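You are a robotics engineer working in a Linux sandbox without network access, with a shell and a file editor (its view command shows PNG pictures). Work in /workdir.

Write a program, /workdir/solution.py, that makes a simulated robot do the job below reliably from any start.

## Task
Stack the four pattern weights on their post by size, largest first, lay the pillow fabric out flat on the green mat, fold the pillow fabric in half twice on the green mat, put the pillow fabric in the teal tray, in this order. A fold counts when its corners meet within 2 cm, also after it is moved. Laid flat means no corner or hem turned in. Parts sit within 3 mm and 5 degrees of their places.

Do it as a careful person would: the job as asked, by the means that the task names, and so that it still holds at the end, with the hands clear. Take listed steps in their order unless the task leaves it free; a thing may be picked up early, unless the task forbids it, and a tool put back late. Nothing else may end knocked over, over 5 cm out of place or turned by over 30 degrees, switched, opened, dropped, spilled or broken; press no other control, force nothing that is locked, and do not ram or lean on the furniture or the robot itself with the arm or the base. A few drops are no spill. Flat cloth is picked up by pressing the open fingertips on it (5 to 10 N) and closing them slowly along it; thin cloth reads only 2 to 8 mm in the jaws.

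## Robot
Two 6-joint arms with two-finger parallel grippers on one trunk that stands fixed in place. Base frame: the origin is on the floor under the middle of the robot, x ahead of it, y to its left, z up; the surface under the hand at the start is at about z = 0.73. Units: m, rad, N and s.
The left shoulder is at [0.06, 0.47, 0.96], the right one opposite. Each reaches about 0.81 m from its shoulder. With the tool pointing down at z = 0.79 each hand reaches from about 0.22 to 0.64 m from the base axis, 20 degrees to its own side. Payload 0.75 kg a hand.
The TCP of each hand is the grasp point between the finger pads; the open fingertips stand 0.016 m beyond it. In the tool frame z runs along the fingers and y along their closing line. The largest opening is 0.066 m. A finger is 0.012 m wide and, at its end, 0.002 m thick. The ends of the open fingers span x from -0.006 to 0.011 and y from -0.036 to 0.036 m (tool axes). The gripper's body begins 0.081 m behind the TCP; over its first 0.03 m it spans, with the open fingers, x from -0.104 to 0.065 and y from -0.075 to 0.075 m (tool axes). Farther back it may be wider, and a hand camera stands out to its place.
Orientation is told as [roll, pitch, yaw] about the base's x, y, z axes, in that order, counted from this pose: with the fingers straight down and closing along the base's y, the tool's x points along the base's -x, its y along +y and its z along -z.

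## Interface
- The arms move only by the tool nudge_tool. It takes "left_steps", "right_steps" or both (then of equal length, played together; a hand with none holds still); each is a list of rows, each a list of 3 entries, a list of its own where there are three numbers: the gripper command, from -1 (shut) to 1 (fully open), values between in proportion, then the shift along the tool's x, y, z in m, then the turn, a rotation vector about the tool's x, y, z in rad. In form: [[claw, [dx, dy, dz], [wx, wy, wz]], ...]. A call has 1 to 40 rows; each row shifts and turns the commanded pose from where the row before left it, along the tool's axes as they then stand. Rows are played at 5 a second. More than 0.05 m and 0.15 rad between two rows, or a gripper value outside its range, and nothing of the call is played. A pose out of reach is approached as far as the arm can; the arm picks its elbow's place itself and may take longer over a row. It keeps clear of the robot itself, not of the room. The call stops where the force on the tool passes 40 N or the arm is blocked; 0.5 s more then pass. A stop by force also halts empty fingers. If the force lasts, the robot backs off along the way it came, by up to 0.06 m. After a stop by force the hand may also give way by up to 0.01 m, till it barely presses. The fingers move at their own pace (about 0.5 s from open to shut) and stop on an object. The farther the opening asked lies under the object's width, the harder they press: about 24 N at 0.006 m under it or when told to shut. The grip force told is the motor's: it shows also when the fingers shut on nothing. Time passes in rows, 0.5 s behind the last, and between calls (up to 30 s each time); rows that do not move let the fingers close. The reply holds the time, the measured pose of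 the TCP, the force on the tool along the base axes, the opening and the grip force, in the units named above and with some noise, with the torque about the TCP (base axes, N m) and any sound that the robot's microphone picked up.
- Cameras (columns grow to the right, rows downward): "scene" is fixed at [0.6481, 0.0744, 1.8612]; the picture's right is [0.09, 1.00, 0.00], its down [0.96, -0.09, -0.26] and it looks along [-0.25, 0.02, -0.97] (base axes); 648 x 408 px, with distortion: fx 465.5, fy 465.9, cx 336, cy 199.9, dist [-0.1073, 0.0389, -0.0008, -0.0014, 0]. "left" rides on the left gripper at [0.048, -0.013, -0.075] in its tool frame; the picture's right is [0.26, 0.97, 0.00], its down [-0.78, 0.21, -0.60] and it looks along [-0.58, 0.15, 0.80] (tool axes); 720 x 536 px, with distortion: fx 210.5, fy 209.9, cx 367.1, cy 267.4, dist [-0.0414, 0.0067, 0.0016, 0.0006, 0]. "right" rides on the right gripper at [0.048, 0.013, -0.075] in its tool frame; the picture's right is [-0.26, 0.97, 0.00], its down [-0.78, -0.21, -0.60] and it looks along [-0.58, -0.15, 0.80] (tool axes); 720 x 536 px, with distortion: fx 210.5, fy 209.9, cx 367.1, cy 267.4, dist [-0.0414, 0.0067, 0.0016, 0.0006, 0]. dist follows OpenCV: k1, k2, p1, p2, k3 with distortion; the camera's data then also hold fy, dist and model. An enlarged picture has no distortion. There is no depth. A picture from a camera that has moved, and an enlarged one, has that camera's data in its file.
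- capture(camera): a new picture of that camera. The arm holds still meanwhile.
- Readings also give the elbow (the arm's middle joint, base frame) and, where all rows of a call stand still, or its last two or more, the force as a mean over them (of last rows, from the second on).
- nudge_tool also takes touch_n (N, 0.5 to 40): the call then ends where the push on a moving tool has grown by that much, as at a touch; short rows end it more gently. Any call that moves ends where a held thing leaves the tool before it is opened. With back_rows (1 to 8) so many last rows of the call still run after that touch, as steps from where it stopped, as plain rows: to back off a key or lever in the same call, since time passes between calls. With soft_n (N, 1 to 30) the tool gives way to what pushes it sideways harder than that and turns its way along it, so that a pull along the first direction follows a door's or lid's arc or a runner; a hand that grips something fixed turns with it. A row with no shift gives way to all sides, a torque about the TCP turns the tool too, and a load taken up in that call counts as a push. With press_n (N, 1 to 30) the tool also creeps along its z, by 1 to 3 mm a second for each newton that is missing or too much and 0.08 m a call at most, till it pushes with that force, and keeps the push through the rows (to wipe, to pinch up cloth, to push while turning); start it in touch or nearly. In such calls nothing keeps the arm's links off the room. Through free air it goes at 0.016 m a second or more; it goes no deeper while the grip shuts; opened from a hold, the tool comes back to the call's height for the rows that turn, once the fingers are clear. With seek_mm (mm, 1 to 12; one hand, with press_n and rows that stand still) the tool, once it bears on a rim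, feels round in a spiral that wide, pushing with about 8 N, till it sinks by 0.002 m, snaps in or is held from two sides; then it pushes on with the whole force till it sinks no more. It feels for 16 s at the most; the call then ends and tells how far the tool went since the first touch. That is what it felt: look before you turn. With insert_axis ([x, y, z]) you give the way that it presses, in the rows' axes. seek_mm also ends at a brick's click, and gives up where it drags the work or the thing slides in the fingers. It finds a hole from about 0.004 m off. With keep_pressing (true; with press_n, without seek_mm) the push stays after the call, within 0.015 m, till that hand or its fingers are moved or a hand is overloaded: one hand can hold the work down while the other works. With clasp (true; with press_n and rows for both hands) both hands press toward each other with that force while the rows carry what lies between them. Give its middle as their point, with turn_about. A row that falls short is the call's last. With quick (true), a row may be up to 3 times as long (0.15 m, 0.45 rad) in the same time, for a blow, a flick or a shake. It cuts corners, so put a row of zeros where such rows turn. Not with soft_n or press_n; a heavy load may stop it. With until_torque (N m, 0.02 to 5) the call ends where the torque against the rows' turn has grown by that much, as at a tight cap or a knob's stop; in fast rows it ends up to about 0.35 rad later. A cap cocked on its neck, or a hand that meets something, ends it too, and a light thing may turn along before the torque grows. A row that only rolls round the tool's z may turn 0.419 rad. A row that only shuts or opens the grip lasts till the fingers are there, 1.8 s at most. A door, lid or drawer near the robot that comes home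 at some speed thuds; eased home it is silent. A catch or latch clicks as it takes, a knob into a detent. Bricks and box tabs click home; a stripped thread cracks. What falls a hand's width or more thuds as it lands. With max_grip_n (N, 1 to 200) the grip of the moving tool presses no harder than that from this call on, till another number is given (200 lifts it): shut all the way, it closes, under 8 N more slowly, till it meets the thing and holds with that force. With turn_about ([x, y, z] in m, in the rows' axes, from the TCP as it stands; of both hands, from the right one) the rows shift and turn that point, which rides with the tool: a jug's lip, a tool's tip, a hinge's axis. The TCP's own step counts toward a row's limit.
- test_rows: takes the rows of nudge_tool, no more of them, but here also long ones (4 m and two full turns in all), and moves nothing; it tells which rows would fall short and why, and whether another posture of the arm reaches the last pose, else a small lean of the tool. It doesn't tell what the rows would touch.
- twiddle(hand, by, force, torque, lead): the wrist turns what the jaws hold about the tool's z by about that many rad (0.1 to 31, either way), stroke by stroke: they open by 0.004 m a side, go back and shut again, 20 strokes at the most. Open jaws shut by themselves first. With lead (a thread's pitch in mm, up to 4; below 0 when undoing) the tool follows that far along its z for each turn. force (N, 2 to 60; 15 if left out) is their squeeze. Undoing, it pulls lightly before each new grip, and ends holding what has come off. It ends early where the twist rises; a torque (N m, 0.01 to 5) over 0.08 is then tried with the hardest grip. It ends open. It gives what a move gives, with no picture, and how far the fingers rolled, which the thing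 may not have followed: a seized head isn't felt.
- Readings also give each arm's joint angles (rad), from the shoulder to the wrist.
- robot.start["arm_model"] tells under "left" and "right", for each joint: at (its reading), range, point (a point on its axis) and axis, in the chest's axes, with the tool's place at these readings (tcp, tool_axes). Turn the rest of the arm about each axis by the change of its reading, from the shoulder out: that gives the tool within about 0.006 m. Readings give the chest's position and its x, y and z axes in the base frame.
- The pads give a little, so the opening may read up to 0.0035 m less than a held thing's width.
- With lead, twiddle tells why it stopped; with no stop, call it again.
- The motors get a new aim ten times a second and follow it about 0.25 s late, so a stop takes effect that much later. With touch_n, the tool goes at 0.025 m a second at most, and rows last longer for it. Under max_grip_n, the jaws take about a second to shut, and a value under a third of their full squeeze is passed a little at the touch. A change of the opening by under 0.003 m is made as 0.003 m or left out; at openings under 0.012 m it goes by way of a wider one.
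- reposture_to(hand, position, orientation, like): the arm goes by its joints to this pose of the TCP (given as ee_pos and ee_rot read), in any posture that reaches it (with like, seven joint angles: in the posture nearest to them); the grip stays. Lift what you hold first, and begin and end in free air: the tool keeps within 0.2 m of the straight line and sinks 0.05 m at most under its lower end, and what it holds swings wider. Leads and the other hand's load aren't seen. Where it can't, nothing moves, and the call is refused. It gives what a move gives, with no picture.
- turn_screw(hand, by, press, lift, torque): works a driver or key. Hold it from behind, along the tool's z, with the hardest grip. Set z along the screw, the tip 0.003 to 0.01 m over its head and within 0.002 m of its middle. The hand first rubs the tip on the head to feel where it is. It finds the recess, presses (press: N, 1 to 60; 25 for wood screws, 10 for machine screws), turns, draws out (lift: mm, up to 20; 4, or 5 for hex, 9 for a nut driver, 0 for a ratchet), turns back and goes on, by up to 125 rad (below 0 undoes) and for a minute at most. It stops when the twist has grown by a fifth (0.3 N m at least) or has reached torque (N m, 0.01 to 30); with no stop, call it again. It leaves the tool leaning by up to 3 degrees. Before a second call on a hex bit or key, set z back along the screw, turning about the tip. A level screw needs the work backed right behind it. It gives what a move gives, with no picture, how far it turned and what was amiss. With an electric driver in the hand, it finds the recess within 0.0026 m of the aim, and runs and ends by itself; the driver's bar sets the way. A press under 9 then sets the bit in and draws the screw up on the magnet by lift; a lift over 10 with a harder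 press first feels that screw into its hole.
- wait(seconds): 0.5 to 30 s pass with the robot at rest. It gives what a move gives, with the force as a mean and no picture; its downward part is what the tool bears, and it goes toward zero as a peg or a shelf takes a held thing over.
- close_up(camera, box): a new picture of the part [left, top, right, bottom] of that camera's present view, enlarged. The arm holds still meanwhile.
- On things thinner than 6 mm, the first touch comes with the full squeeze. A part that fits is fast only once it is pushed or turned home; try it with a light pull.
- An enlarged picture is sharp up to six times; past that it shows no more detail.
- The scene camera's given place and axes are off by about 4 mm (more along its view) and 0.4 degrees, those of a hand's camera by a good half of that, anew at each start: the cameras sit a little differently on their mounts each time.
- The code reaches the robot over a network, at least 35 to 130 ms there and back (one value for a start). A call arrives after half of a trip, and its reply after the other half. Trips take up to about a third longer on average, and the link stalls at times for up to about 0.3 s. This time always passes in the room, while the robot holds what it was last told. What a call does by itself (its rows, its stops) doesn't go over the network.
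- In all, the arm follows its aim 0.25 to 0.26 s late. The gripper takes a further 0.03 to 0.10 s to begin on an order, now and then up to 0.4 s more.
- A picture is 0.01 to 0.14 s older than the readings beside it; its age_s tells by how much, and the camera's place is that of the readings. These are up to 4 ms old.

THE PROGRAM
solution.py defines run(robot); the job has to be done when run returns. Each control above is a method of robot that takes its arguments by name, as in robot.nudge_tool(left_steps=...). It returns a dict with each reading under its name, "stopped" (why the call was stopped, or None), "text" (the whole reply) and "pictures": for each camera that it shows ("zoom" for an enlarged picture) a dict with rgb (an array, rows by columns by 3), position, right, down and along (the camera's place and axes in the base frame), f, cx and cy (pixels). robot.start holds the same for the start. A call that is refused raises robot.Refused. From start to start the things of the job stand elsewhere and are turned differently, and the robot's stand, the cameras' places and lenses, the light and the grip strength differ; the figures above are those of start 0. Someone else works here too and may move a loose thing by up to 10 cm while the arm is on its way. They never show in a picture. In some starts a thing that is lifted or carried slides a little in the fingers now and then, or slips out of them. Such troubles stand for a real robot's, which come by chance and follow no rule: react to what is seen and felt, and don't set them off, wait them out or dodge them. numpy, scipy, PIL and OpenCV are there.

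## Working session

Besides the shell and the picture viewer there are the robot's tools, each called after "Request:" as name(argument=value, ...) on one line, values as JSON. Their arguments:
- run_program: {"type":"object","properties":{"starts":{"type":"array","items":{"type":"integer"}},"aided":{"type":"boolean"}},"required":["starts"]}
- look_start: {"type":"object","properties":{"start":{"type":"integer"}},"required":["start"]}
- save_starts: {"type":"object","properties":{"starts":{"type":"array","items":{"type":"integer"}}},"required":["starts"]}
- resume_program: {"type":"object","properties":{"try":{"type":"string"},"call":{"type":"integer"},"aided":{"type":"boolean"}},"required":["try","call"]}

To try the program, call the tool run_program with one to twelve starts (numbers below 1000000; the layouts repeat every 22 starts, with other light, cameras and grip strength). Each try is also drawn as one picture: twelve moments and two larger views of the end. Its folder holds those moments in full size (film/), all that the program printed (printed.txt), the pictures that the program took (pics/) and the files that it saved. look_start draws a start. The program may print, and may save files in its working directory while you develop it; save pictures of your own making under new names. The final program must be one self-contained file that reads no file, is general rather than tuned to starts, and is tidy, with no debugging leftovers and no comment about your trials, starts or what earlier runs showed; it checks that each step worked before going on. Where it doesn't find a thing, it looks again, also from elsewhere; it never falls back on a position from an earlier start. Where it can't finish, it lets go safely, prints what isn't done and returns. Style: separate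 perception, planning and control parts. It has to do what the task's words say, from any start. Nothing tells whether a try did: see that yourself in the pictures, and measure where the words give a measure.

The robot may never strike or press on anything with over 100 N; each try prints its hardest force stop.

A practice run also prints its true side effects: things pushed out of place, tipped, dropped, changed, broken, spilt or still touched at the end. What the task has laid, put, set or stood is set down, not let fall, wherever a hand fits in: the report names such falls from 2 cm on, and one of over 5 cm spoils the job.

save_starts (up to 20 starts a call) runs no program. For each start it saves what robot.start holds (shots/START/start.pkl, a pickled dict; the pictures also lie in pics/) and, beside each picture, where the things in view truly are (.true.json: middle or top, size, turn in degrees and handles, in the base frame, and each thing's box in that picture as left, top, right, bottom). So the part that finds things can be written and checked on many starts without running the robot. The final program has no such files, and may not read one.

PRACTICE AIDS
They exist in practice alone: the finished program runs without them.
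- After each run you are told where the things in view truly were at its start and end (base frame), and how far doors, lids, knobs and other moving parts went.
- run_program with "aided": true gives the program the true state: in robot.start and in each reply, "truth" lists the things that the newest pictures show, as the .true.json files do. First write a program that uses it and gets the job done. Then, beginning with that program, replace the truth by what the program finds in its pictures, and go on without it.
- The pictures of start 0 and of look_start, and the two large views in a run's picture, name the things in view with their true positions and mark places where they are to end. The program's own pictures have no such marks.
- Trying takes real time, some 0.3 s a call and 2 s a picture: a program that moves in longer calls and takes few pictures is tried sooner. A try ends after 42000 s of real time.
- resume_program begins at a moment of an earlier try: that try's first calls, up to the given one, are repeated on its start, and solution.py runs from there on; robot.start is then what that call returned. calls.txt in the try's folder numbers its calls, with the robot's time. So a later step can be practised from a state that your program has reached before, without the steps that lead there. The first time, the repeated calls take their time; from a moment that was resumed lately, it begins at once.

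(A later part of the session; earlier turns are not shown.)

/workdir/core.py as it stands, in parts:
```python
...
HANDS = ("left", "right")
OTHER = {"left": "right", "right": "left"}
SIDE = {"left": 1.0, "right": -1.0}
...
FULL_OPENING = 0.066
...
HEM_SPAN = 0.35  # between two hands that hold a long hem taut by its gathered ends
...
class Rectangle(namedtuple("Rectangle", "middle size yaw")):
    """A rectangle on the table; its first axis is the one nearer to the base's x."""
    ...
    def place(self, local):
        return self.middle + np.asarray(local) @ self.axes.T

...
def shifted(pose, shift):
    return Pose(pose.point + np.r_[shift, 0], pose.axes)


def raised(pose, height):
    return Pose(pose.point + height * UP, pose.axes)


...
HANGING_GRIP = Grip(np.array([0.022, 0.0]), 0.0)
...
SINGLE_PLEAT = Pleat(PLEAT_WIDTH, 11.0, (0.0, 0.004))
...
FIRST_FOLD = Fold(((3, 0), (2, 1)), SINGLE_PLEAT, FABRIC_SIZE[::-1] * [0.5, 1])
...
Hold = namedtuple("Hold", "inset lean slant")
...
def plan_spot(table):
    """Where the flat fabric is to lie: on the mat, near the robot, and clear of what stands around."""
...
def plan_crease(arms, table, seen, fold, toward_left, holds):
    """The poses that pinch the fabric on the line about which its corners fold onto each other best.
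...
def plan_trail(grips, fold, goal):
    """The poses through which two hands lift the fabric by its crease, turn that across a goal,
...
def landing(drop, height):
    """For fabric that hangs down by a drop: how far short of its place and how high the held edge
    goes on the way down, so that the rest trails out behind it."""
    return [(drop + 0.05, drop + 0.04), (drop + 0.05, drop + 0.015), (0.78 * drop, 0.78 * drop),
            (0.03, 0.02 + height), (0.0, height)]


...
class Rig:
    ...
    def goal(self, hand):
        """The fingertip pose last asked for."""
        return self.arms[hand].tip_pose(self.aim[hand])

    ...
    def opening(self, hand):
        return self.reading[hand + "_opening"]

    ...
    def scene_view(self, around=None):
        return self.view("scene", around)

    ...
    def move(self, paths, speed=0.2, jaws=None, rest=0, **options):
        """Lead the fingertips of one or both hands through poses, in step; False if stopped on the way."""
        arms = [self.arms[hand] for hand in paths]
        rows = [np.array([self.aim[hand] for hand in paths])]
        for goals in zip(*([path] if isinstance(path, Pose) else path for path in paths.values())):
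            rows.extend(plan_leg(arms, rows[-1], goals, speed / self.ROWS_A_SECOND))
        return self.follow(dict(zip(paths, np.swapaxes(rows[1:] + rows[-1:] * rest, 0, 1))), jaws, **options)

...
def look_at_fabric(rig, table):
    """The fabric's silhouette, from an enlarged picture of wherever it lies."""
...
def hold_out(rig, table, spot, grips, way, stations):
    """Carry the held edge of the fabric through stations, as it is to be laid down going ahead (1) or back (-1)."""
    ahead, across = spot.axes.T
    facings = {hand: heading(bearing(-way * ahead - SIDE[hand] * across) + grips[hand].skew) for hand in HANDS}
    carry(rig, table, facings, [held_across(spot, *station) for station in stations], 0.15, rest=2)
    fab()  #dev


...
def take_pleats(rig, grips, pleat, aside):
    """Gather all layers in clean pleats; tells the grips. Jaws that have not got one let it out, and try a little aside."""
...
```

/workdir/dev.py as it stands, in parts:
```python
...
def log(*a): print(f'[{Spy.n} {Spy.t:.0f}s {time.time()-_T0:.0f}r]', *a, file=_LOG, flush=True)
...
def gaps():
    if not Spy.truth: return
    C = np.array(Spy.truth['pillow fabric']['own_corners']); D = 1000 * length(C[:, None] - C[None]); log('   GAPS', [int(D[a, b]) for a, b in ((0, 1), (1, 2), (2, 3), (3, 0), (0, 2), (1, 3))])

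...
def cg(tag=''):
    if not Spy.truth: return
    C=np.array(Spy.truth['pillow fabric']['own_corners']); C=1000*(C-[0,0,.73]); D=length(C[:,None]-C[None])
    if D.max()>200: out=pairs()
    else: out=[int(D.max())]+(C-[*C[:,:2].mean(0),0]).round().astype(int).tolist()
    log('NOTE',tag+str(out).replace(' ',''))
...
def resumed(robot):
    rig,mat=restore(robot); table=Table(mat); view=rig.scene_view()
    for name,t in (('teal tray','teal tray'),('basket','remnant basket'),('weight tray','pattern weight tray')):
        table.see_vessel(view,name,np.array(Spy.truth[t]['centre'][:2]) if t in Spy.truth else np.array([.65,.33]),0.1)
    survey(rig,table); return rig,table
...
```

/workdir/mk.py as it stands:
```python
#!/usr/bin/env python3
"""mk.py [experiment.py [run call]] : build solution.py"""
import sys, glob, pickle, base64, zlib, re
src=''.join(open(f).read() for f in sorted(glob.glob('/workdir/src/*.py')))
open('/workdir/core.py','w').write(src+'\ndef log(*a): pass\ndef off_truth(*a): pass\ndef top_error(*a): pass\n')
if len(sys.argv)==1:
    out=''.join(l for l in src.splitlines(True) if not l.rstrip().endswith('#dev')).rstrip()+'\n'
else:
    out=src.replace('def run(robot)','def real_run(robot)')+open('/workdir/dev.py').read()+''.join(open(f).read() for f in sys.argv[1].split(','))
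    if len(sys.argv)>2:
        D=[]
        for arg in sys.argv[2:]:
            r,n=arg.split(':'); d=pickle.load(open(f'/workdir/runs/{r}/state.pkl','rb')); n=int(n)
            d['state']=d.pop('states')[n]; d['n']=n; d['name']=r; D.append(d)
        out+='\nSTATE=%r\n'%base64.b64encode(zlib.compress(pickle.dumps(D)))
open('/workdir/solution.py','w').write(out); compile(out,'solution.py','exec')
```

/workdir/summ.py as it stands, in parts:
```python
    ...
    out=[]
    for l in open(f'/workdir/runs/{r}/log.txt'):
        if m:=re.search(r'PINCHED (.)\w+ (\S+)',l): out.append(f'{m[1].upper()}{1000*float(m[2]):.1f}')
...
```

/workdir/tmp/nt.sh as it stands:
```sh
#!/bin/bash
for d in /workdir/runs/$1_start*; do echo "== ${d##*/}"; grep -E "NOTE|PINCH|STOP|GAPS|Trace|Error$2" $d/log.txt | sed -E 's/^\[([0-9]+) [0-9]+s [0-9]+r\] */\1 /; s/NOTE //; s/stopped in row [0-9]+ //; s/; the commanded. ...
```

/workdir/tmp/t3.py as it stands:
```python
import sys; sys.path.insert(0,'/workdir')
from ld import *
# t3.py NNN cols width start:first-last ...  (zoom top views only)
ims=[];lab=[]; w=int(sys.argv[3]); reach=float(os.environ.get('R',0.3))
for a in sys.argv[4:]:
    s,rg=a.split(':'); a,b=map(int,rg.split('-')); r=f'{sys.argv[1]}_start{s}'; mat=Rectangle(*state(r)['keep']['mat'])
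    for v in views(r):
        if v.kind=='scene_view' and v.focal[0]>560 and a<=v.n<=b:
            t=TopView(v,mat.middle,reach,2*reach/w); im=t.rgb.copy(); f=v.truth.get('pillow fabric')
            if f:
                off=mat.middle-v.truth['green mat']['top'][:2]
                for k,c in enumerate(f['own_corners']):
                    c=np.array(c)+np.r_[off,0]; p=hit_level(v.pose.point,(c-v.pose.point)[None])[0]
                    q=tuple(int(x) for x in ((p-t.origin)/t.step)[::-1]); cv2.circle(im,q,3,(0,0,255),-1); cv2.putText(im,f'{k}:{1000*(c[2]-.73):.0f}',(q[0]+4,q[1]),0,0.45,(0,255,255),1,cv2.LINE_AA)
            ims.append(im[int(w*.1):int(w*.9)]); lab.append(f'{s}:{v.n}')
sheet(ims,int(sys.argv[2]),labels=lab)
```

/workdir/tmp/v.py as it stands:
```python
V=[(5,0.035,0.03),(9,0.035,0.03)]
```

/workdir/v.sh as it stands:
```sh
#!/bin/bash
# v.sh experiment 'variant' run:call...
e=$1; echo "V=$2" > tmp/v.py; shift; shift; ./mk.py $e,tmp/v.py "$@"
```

View /workdir/tmp/a.png

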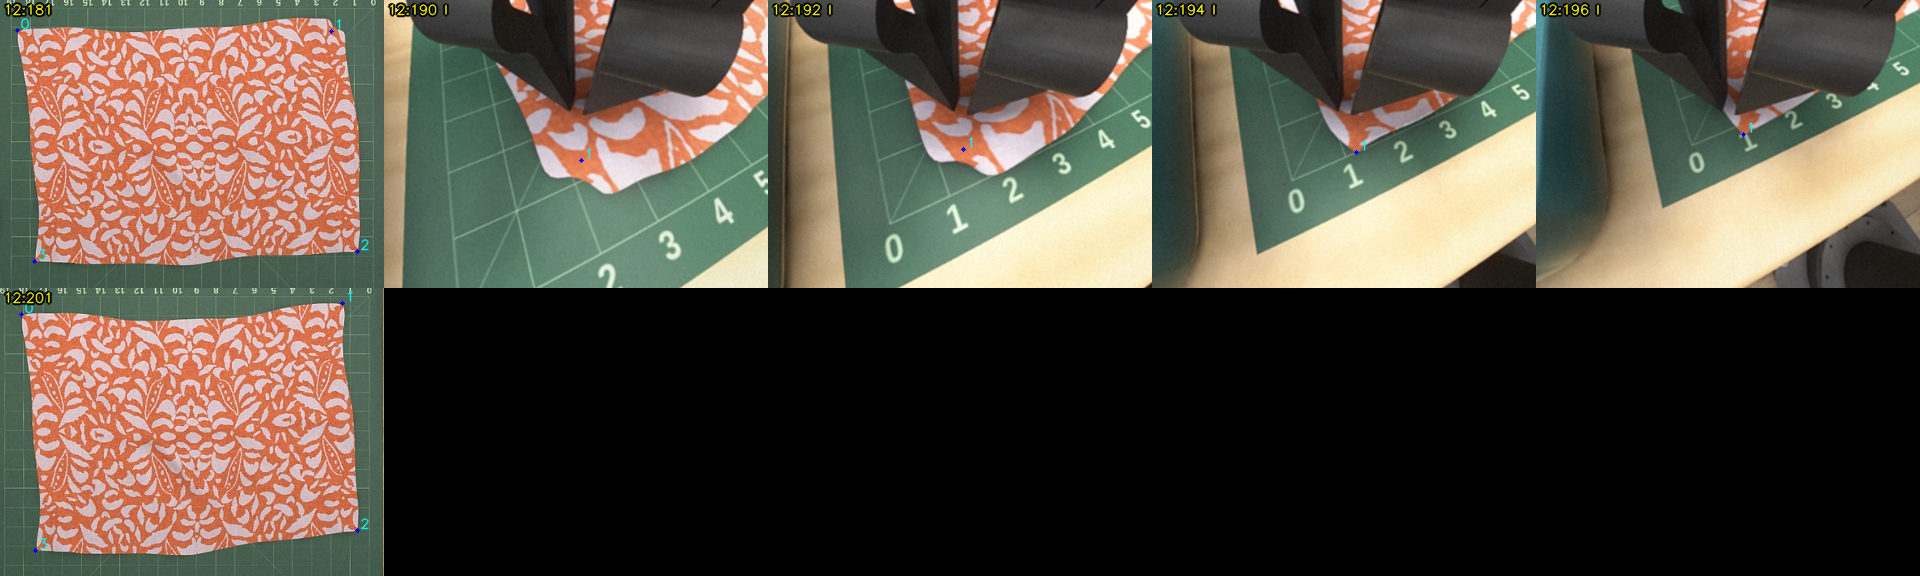

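```bash
cd /workdir; R=0.4 python3 tmp/t3.py 069 3 480 0:71-71 0:85-85 0:140-140 0:165-165 0:190-190 0:207-207; grep -B2 -A1 "NOTE no corner\|NOTE l[0-9]\|NOTE dis" runs/069_start[146]/log.txt | grep "fabric\|NOTE" | sed -E 's/runs\/069_start//; s/\/log.txt//; s/ [0-9]+s [0-9]+r//; s/open.*//; s/, /,/g; s/0\././g' | cut -c1-130
```

```text
1-[80]    fabric [[.607,-.19,.802],[.426,-.025,.748],[.564,-.069,.741],[.534,-.038,.733]] 
1:[80] NOTE no corner l1:445 r0:21
1-[91] NOTE tip [21,358,472,222][-6,-3,4]
1-[132]    fabric [[.59,-.27,.731],[.454,.068,.731],[.597,.24,.835],[.46,-.068,.731]] 
1:[132] NOTE l2:42 r3:434 c3:2
1-[146]    fabric [[.613,-.232,.731],[.388,-.104,.731],[.294,.133,.777],[.31,-.254,.747]] 
1:[146] NOTE dis 263 c0:2 c1:83
1-[160] NOTE tip [212,167,376,21][-25,1,2]
1-[192]    fabric [[.421,-.204,.755],[.567,-.002,.735],[.615,.174,.79],[.597,-.202,.732]] 
1:[192] NOTE l2:31 r0:364 c0:11
1-[205]    fabric [[.32,-.234,.732],[.441,-.038,.733],[.292,.156,.735],[.59,-.152,.746]] 
1:[205] NOTE dis 162 c3:7 c2:123
1-[219] NOTE tip [16,367,468,220][4,-8,0]
1-[242]    fabric [[.593,-.281,.731],[.55,.068,.73],[.594,.231,.793],[.524,-.115,.73]] 
1:[242] NOTE no corner l2:38 r3:471
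1-[242] NOTE MISHAP the fabric shows no long hem
4-[71]    fabric [[.606,-.202,.819],[.375,.083,.749],[.625,-.031,.768],[.529,.029,.73]] 
4:[71] NOTE l1:362 r0:20 c1:1
4-[86]    fabric [[.32,-.244,.765],[.284,.13,.776],[.576,.058,.733],[.593,-.194,.731]] 
4:[86] NOTE dis 134 c3:14 c2:77
4-[118]    fabric [[.316,-.225,.739],[.669,-.317,.731],[.548,-.093,.753],[.611,-.313,.734]] 
4:[118] NOTE dis 252 c1:1 c2:84
4-[118] NOTE MISHAP a corner has slipped out
4-[186]    fabric [[.451,-.16,.736],[.6,.109,.85],[.621,-.135,.758],[.509,.032,.741]] 
4:[186] NOTE l1:36 r0:401 c0:3
4-[200]    fabric [[.32,-.25,.752],[.313,.107,.761],[.6,.17,.731],[.572,-.251,.731]] 
4:[200] NOTE dis 30 c3:15 c2:2
4-[236]    fabric [[.323,-.288,.731],[.29,.145,.742],[.591,.136,.741],[.616,-.202,.731]] 
4:[236] NOTE dis 0 c0:1 c1:3
6-[71]    fabric [[.614,-.196,.812],[.621,-.143,.733],[.543,.056,.731],[.44,.012,.732]] 
6:[71] NOTE l3:444 r0:31 c3:2
6-[86]    fabric [[.294,-.205,.768],[.634,-.162,.731],[.553,.135,.731],[.285,.109,.753]] 
6:[86] NOTE dis 159 c1:15 c2:61
6-[100] NOTE tip [270,453,347,9][-3,-1,3]
6-[209]    fabric [[.609,.217,.807],[.478,-.099,.731],[.604,-.269,.731],[.539,.127,.731]] 
6:[209] NOTE no corner l0:19 r1:436
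6-[220] NOTE tip [18,356,482,179][-4,-2,2]
6-[234]    fabric [[.577,.214,.74],[.446,-.126,.73],[.607,-.261,.824],[.497,.012,.731]] 
6:[234] NOTE no corner l3:481 r2:23
6-[245] NOTE tip [472,218,14,357][13,-5,13]
6-[286]    fabric [[.596,.24,.838],[.454,-.099,.731],[.627,-.236,.743],[.501,.075,.731]] 
6:[286] NOTE l0:44 r1:419 c1:2
6-[299]    fabric [[.302,.138,.803],[.32,-.231,.739],[.626,-.242,.731],[.521,.149,.731]] 
6:[299] NOTE dis 89 c2:2 c3:36
```

View /workdir/tmp/a.png

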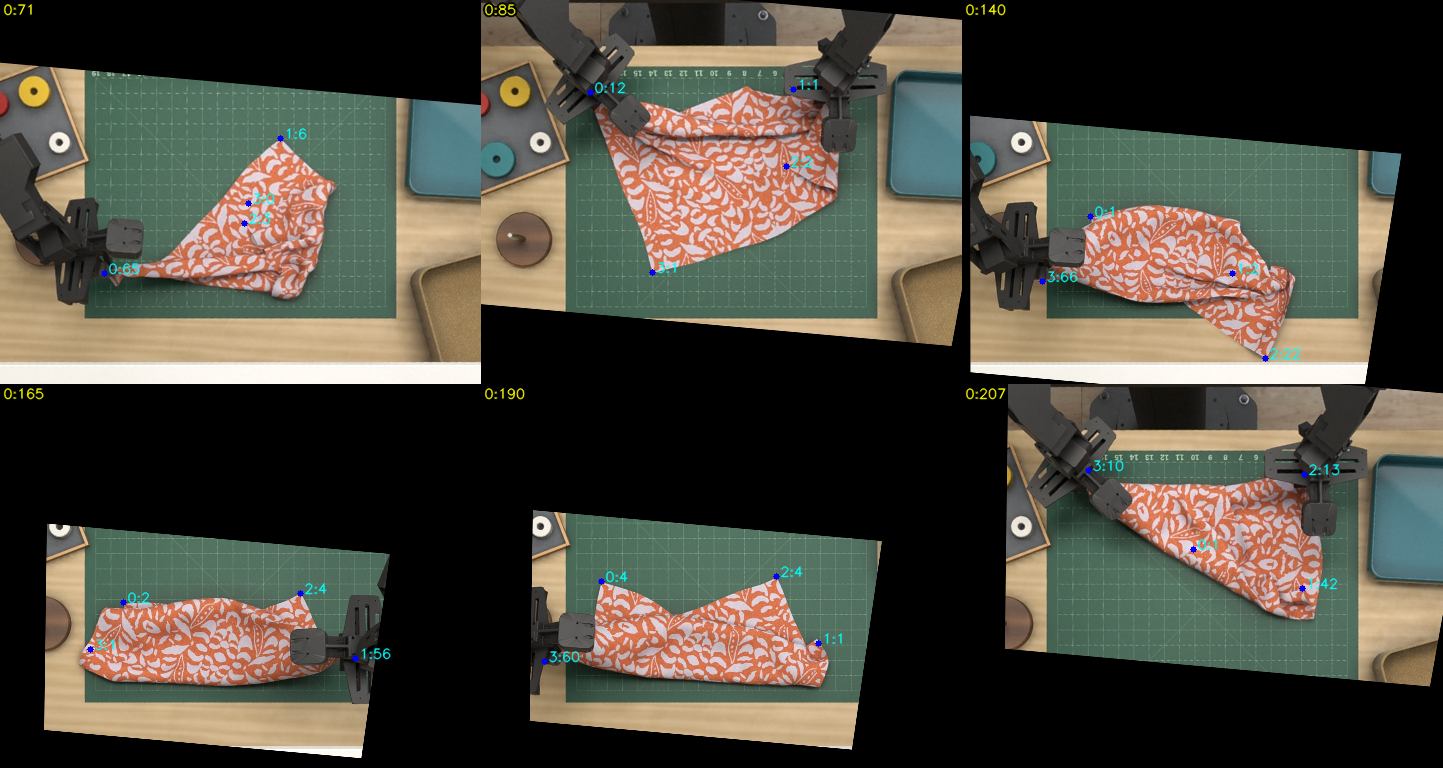

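```bash
cd /workdir; cat > e52.py <<'E'
def shake(rig,way,n):
    g={h:rig.goal(h) for h in HANDS}; way=np.array(way)
    old=rig.rows_for
    R={h+'_steps':[[2*rig.jaws[h]/FULL_OPENING-1,((s*way)@rig.command[h].axes).tolist(),[0,0,0]] for s in [1,0,-1,0]*n+[0]*6] for h in HANDS}
    rig.reading=rig.robot.nudge_tool(**R,quick=True); log('NOTE',rig.reading['stopped'],rig.opening('left'),rig.opening('right'))
def main(robot):
    rig,table=resumed(robot); mat=table.mat; log('NOTE',V)
    if V[0]=='F1':
        seen=look_at_fabric(rig,table); far = "left" if seen.middle[1] > 0 else "right"; gaps()
        grips = plan_crease(rig.arms, table, seen, FIRST_FOLD, (SIDE[far], 0), {far: Hold(0.03, 0.0, 0), OTHER[far]: Hold(0.025, 0.5, 0)})
        grips = take_pleats(rig, grips, SINGLE_PLEAT, np.array([0.004,0])); goal=Rectangle(mat.place((-0.165, 0.0)) * [1, 0.5], None, 0.0)
        up,down=plan_trail(grips,FIRST_FOLD,goal); rig.move(up,speed=0.12,rest=2); cg('hang')
        for way in V[1]:
            rig.move({h:raised(shifted(up[h][-1],[-0.1,0]),0.03) for h in HANDS},speed=0.15,rest=2)
            if way: shake(rig,way,3)
            rig.move({h:up[h][-1] for h in HANDS},speed=0.12,rest=2); cg('shaken'); rig.move(down,speed=0.12,rest=2); cg('down')
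    else:
        spot=plan_spot(table); grips=dict.fromkeys(HANDS,HANGING_GRIP); span=HEM_SPAN+0.015
        for way in V[1]:
            rig.move({h:raised(rig.goal(h),0.14) for h in HANDS}); hold_out(rig,table,spot,grips,-1,[(0.0,span-0.005,0.38)]); gaps(); rig.scene_view()
            if way: shake(rig,way,3)
            gaps(); hold_out(rig,table,spot,grips,-1,[(-(0.14-s),span,h) for s,h in landing(0.3,0.024)]); look_at_fabric(rig,table); gaps()
E
./v.sh e52.py "('F1',[None,(0.1,0,0),(0,0,0.12),(0,0.1,0)])" 082_start7:150
```

```text
(no output)
```

Request:
resume_program(try="082_start7", call=150, aided=true)

```text
start 7: the program ran to its end; ended at 281 s after 36 calls; force stops 0; side effects: pillow fabric is still touched; picture: runs/091_start7/film.png
truly, at the start (base frame, m): weight post middle [0.573, -0.366, 0.772], turned 131.0 degrees; large pattern weight middle [0.403, -0.447, 0.744], turned -94.0 degrees; medium pattern weight middle [0.324, -0.37, 0.744], turned 111.0 degrees; small pattern weight middle [0.325, -0.443, 0.744], turned 1.0 degrees; tiny pattern weight middle [0.408, -0.371, 0.744], turned -94.0 degrees; pillow fabric middle [0.65, 0.318, 0.753], its own corners [[0.746, 0.395, 0.745], [0.574, 0.422, 0.739], [0.54, 0.251, 0.739], [0.741, 0.222, 0.747]], 27% lying open; green mat top [0.475, -0.025, 0.73], turned 90.0 degrees; fabric tray top [0.394, 0.366, 0.734], turned -94.0 degrees; pattern weight tray middle [0.358, -0.414, 0.736], turned -94.0 degrees; teal tray middle [0.394, 0.366, 0.75], turned -94.0 degrees; remnant basket middle [0.65, 0.315, 0.76], turned -100.0 degrees
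truly, at the end (base frame, m): weight post middle [0.573, -0.366, 0.772], turned 131.0 degrees; large pattern weight middle [0.403, -0.447, 0.744], turned -94.0 degrees; medium pattern weight middle [0.324, -0.37, 0.744], turned 111.0 degrees; small pattern weight middle [0.325, -0.443, 0.744], turned 1.0 degrees; tiny pattern weight middle [0.408, -0.371, 0.744], turned -94.0 degrees; pillow fabric middle [0.433, -0.122, 0.745], its own corners [[0.376, -0.152, 0.73], [0.463, 0.003, 0.731], [0.471, -0.244, 0.745], [0.489, -0.167, 0.736]], 25% lying open; green mat top [0.475, -0.025, 0.73], turned 90.0 degrees; fabric tray top [0.394, 0.366, 0.734], turned -94.0 degrees; teal tray middle [0.394, 0.366, 0.75], turned -94.0 degrees; pattern weight tray middle [0.358, -0.414, 0.736], turned -94.0 degrees; remnant basket middle [0.65, 0.315, 0.76], turned -100.0 degrees
```

```bash
cd /workdir; tmp/nt.sh 091; ./v.sh e52.py "('lay',[None,(0.1,0,0),(0,0,0.12)])" 069_start0:207
```

```text
== 091_start7
152 ('F1', [None, (0.1, 0, 0), (0, 0, 0.12), (0, 0.1, 0)])|154 GAPS [428, 313, 435, 308, 536, 527]|156 STOP None|158 STOP None|161 STOP None|161 Pl0.0021|161 Pr0.0025|162 REFUSED Refused: it found no way there; nothing moved|163 hang[-93,-237,0][26,27,-2]|167 shaken[-93,-223,4][40,14,-7]|168 down[-131,-201,7][0,10,9]|170 None 0.0021 0.0025|171 STOP None|171 shaken[-90,-181,5][14,7,-8]|174 down[-120,-160,-17][5,23,11]|176 None 0.0021 0.0025|177 STOP None|177 shaken[186,[-41,-25,1],[36,95,1],[-17,-44,113],[21,-25,98]]|180 down[-76,-128,0][14,66,8]|182 None 0.0021 0.0025|183 STOP None|183 shaken[174,[-40,-45,1],[12,110,1],[-9,-46,76],[36,-18,54]]|186 down[-87,-155,-1][18,77,-9]|
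```

Request:
resume_program(try="069_start0", call=207, aided=true)

```text
start 0: the program ran to its end; ended at 329 s after 13 calls; force stops 0; side effects: pillow fabric is still touched; picture: runs/092_start0/film.png
truly, at the start (base frame, m): weight post middle [0.554, -0.252, 0.772], turned 93.0 degrees; large pattern weight middle [0.424, -0.294, 0.744], turned -69.0 degrees; medium pattern weight middle [0.313, -0.263, 0.744], turned -69.0 degrees; small pattern weight middle [0.332, -0.328, 0.744], turned -79.0 degrees; tiny pattern weight middle [0.396, -0.222, 0.744], turned -69.0 degrees; pillow fabric middle [0.685, 0.479, 0.753], its own corners [[0.739, 0.59, 0.745], [0.573, 0.54, 0.739], [0.615, 0.371, 0.739], [0.809, 0.431, 0.747]], 27% lying open; green mat top [0.475, 0.075, 0.73], turned 90.0 degrees; fabric tray top [0.39, 0.48, 0.734], turned -93.0 degrees; pattern weight tray middle [0.369, -0.283, 0.736], turned -69.0 degrees; teal tray middle [0.39, 0.48, 0.75], turned -93.0 degrees
truly, at the end (base frame, m): weight post middle [0.554, -0.252, 0.772], turned 93.0 degrees; large pattern weight middle [0.424, -0.294, 0.744], turned -69.0 degrees; medium pattern weight middle [0.313, -0.263, 0.744], turned -69.0 degrees; small pattern weight middle [0.332, -0.328, 0.744], turned -79.0 degrees; tiny pattern weight middle [0.396, -0.222, 0.744], turned -69.0 degrees; pillow fabric middle [0.549, 0.093, 1.025], its own corners [[0.509, 0.077, 0.972], [0.621, 0.247, 0.859], [0.523, 0.247, 1.092], [0.495, -0.119, 1.058]], 22% lying open; green mat top [0.475, 0.075, 0.73], turned 90.0 degrees; fabric tray top [0.39, 0.48, 0.734], turned -93.0 degrees; pattern weight tray middle [0.369, -0.283, 0.736], turned -69.0 degrees
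d_out(rig,table,spot,grips,-1,[(-(0.14-s),span,h) for s,h in landing(0.3,0.024)]); look_at_fabric(rig,table); gaps()
            ~~~~~~~~^^^^^^^^^^^^^^^^^^^^^^^^^^^^^^^^^^^^^^^^^^^^^^^^^^^^^^^^^^^^^^^^^^^^^^^^^^^^
  File "solution.py", line 1674, in hold_out
    carry(rig, table, facings, [held_across(spot, *station) for station in stations], 0.15, rest=2)
    ~~~~~^^^^^^^^^^^^^^^^^^^^^^^^^^^^^^^^^^^^^^^^^^^^^^^^^^^^^^^^^^^^^^^^^^^^^^^^^^^^^^^^^^^^^^^^^^
  File "solution.py", line 1303, in carry
    raise Mishap("a hand was stopped on its way")
<run_path>.Mishap: a hand was stopped on its way
```

```bash
cd /workdir; tmp/nt.sh 092
```

```text
== 092_start0
209 ('lay', [None, (0.1, 0, 0), (0, 0, 0.12)])|211 GAPS [227, 248, 363, 207, 212, 429]|212 GAPS [228, 247, 362, 207, 212, 429]|215 GAPS [197, 166, 371, 218, 198, 415]|217 GAPS [229, 251, 365, 210, 211, 433]|219 None 0.0021 0.0016|219 GAPS [225, 247, 369, 215, 210, 436]|220 STOP None|220 Traceback (most recent call last):|
```

```bash
cd /workdir; sed -n 1,200p runs/091_start7/log.txt | grep -A3 -B3 ">>" | cut -c1-330 | head -24; grep ">>" runs/092_start0/log.txt | cut -c1-300; grep -n "def overreach" -A16 src/30_arm.py; grep -c "STOP None" runs/069*/log.txt | tr '\n' ' '
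```

```text
[154 0s 464r]    GAPS [428, 313, 435, 308, 536, 527]
[154 0s 464r] cost left 0.00040000000000003986
[154 0s 464r] cost right 0.0899999999999995
[156 214s 468r]    >> nudge_tool ["left hand out of reach, approached as far as the arm can: row 3 (row 3: the arm would meet the robot's body; short by 0.023 m and 0.0 rad)"]
[156 214s 468r] STOP None
[158 216s 472r]    >> nudge_tool ["left hand out of reach, approached as far as the arm can: row 1 (row 1: the arm would meet the robot's body; short by 0.014 m and 0.0 rad)"]
[158 216s 472r] STOP None
[158 216s 472r]    left [ 0.2763 -0.0641  0.7641] err [0. 0. 0.] [0. 0. 0.] F [0.6, 0.1, 2.0] o 0.0481 q [ 1.33  0.96  1.03 -0.42  1.04  1.5 ]
[158 216s 472r]    right [ 0.5335 -0.068   0.7338] err [0. 0. 0.] [0. 0. 0.] F [-3.3, -3.0, 7.0] o 0.0479 q [ 0.75  1.11  0.79 -0.25  1.04  0.85]
[161 222s 493r]    >> nudge_tool ["left hand out of reach, approached as far as the arm can: row 1 (row 1: the arm would meet the robot's body; short by 0.015 m and 0.017 rad)"]
[161 222s 493r] STOP None
[161 222s 493r] PINCHED left 0.0021
[161 222s 493r] PINCHED right 0.0025
--
[163 229s 513r] NOTE hang[-93,-237,0][26,27,-2]
[167 235s 531r] NOTE shaken[-93,-223,4][40,14,-7]
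[168 240s 550r] NOTE down[-131,-201,7][0,10,9]
[170 245s 564r]    >> nudge_tool ['right hand out of reach, approached as far as the arm can: row 1 (row 1: the arm is stretched; short by 0.062 m and 0.0 rad)']
[170 245s 564r] NOTE None 0.0021 0.0025
[171 246s 567r]    >> nudge_tool ['right hand out of reach, approached as far as the arm can: row 1 (row 1: the arm is stretched; short by 0.014 m and 0.0 rad)']
[171 246s 567r] STOP None
[171 246s 567r] NOTE shaken[-90,-181,5][14,7,-8]
[174 253s 592r] NOTE down[-120,-160,-17][5,23,11]
[176 258s 609r]    >> nudge_tool ['right hand out of reach, approached as far as the arm can: row 1 (row 1: the arm is stretched; short by 0.075 m and 0.0 rad)']
[219 328s 945r]    >> nudge_tool ['left hand out of reach, approached as far as the arm can: row 1 (row 1: the arm is stretched; short by 0.04 m and 0.0 rad)', 'right hand out of reach, approached as far as the arm can: row 1 (row 1: the arm is stretched; short by 0.075 m and 0.0 rad)']
[220 329s 950r]    >> nudge_tool ['left hand out of reach, approached as far as the arm can: row 1 (row 1: the arm is stretched; short by 0.02 m and 0.052 rad)']
92:    def overreach(self, point, axes):
93-        """By how much the wrist would have to go beyond its reach."""
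94-        lowest = self.limits[1, 1] - 0.025
95-        stretched = [(lowest, bend) for bend in np.linspace(1.7, 0.7, 6)] + [(lowest - k / 6, 0.7) for k in range(1, 8)]
96-        tips = [self.tip_pose(np.array([bearing(self.outward(point)), lift, bend, 0, 0.5, 0])) for lift, bend in stretched]
97-        farthest = np.array([tip.point - self.hand_length * tip.axes[:, 2] for tip in tips]) - self.shoulder
98-        wrist = point - self.hand_length * axes[..., 2] - self.shoulder
99-        return length(wrist[..., :2]) - np.interp(wrist[..., 2], farthest[:, 2], length(farthest[:, :2]))
100-
101-    def within(self, place, radius):
102-        """A place, drawn in toward the shoulder if it lies farther out than a radius."""
103-        return self.shoulder[:2] + self.outward(place) * min(radius, length(place[:2] - self.shoulder[:2]))
104-
105-    def outward(self, place):
106-        return unit(np.asarray(place)[:2] - self.shoulder[:2])
107-
108-
runs/069_start0/log.txt:0 runs/069_start1/log.txt:0 runs/069_start10/log.txt:4 runs/069_start11/log.txt:0 runs/069_start12/log.txt:0 runs/069_start2/log.txt:0 runs/069_start3/log.txt:0 runs/069_start4/log.txt:0 runs/069_start5/log.txt:2 runs/069_start6/log.txt:0 runs/069_start7/log.txt:0 runs/069_start9/log.txt:0 
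```

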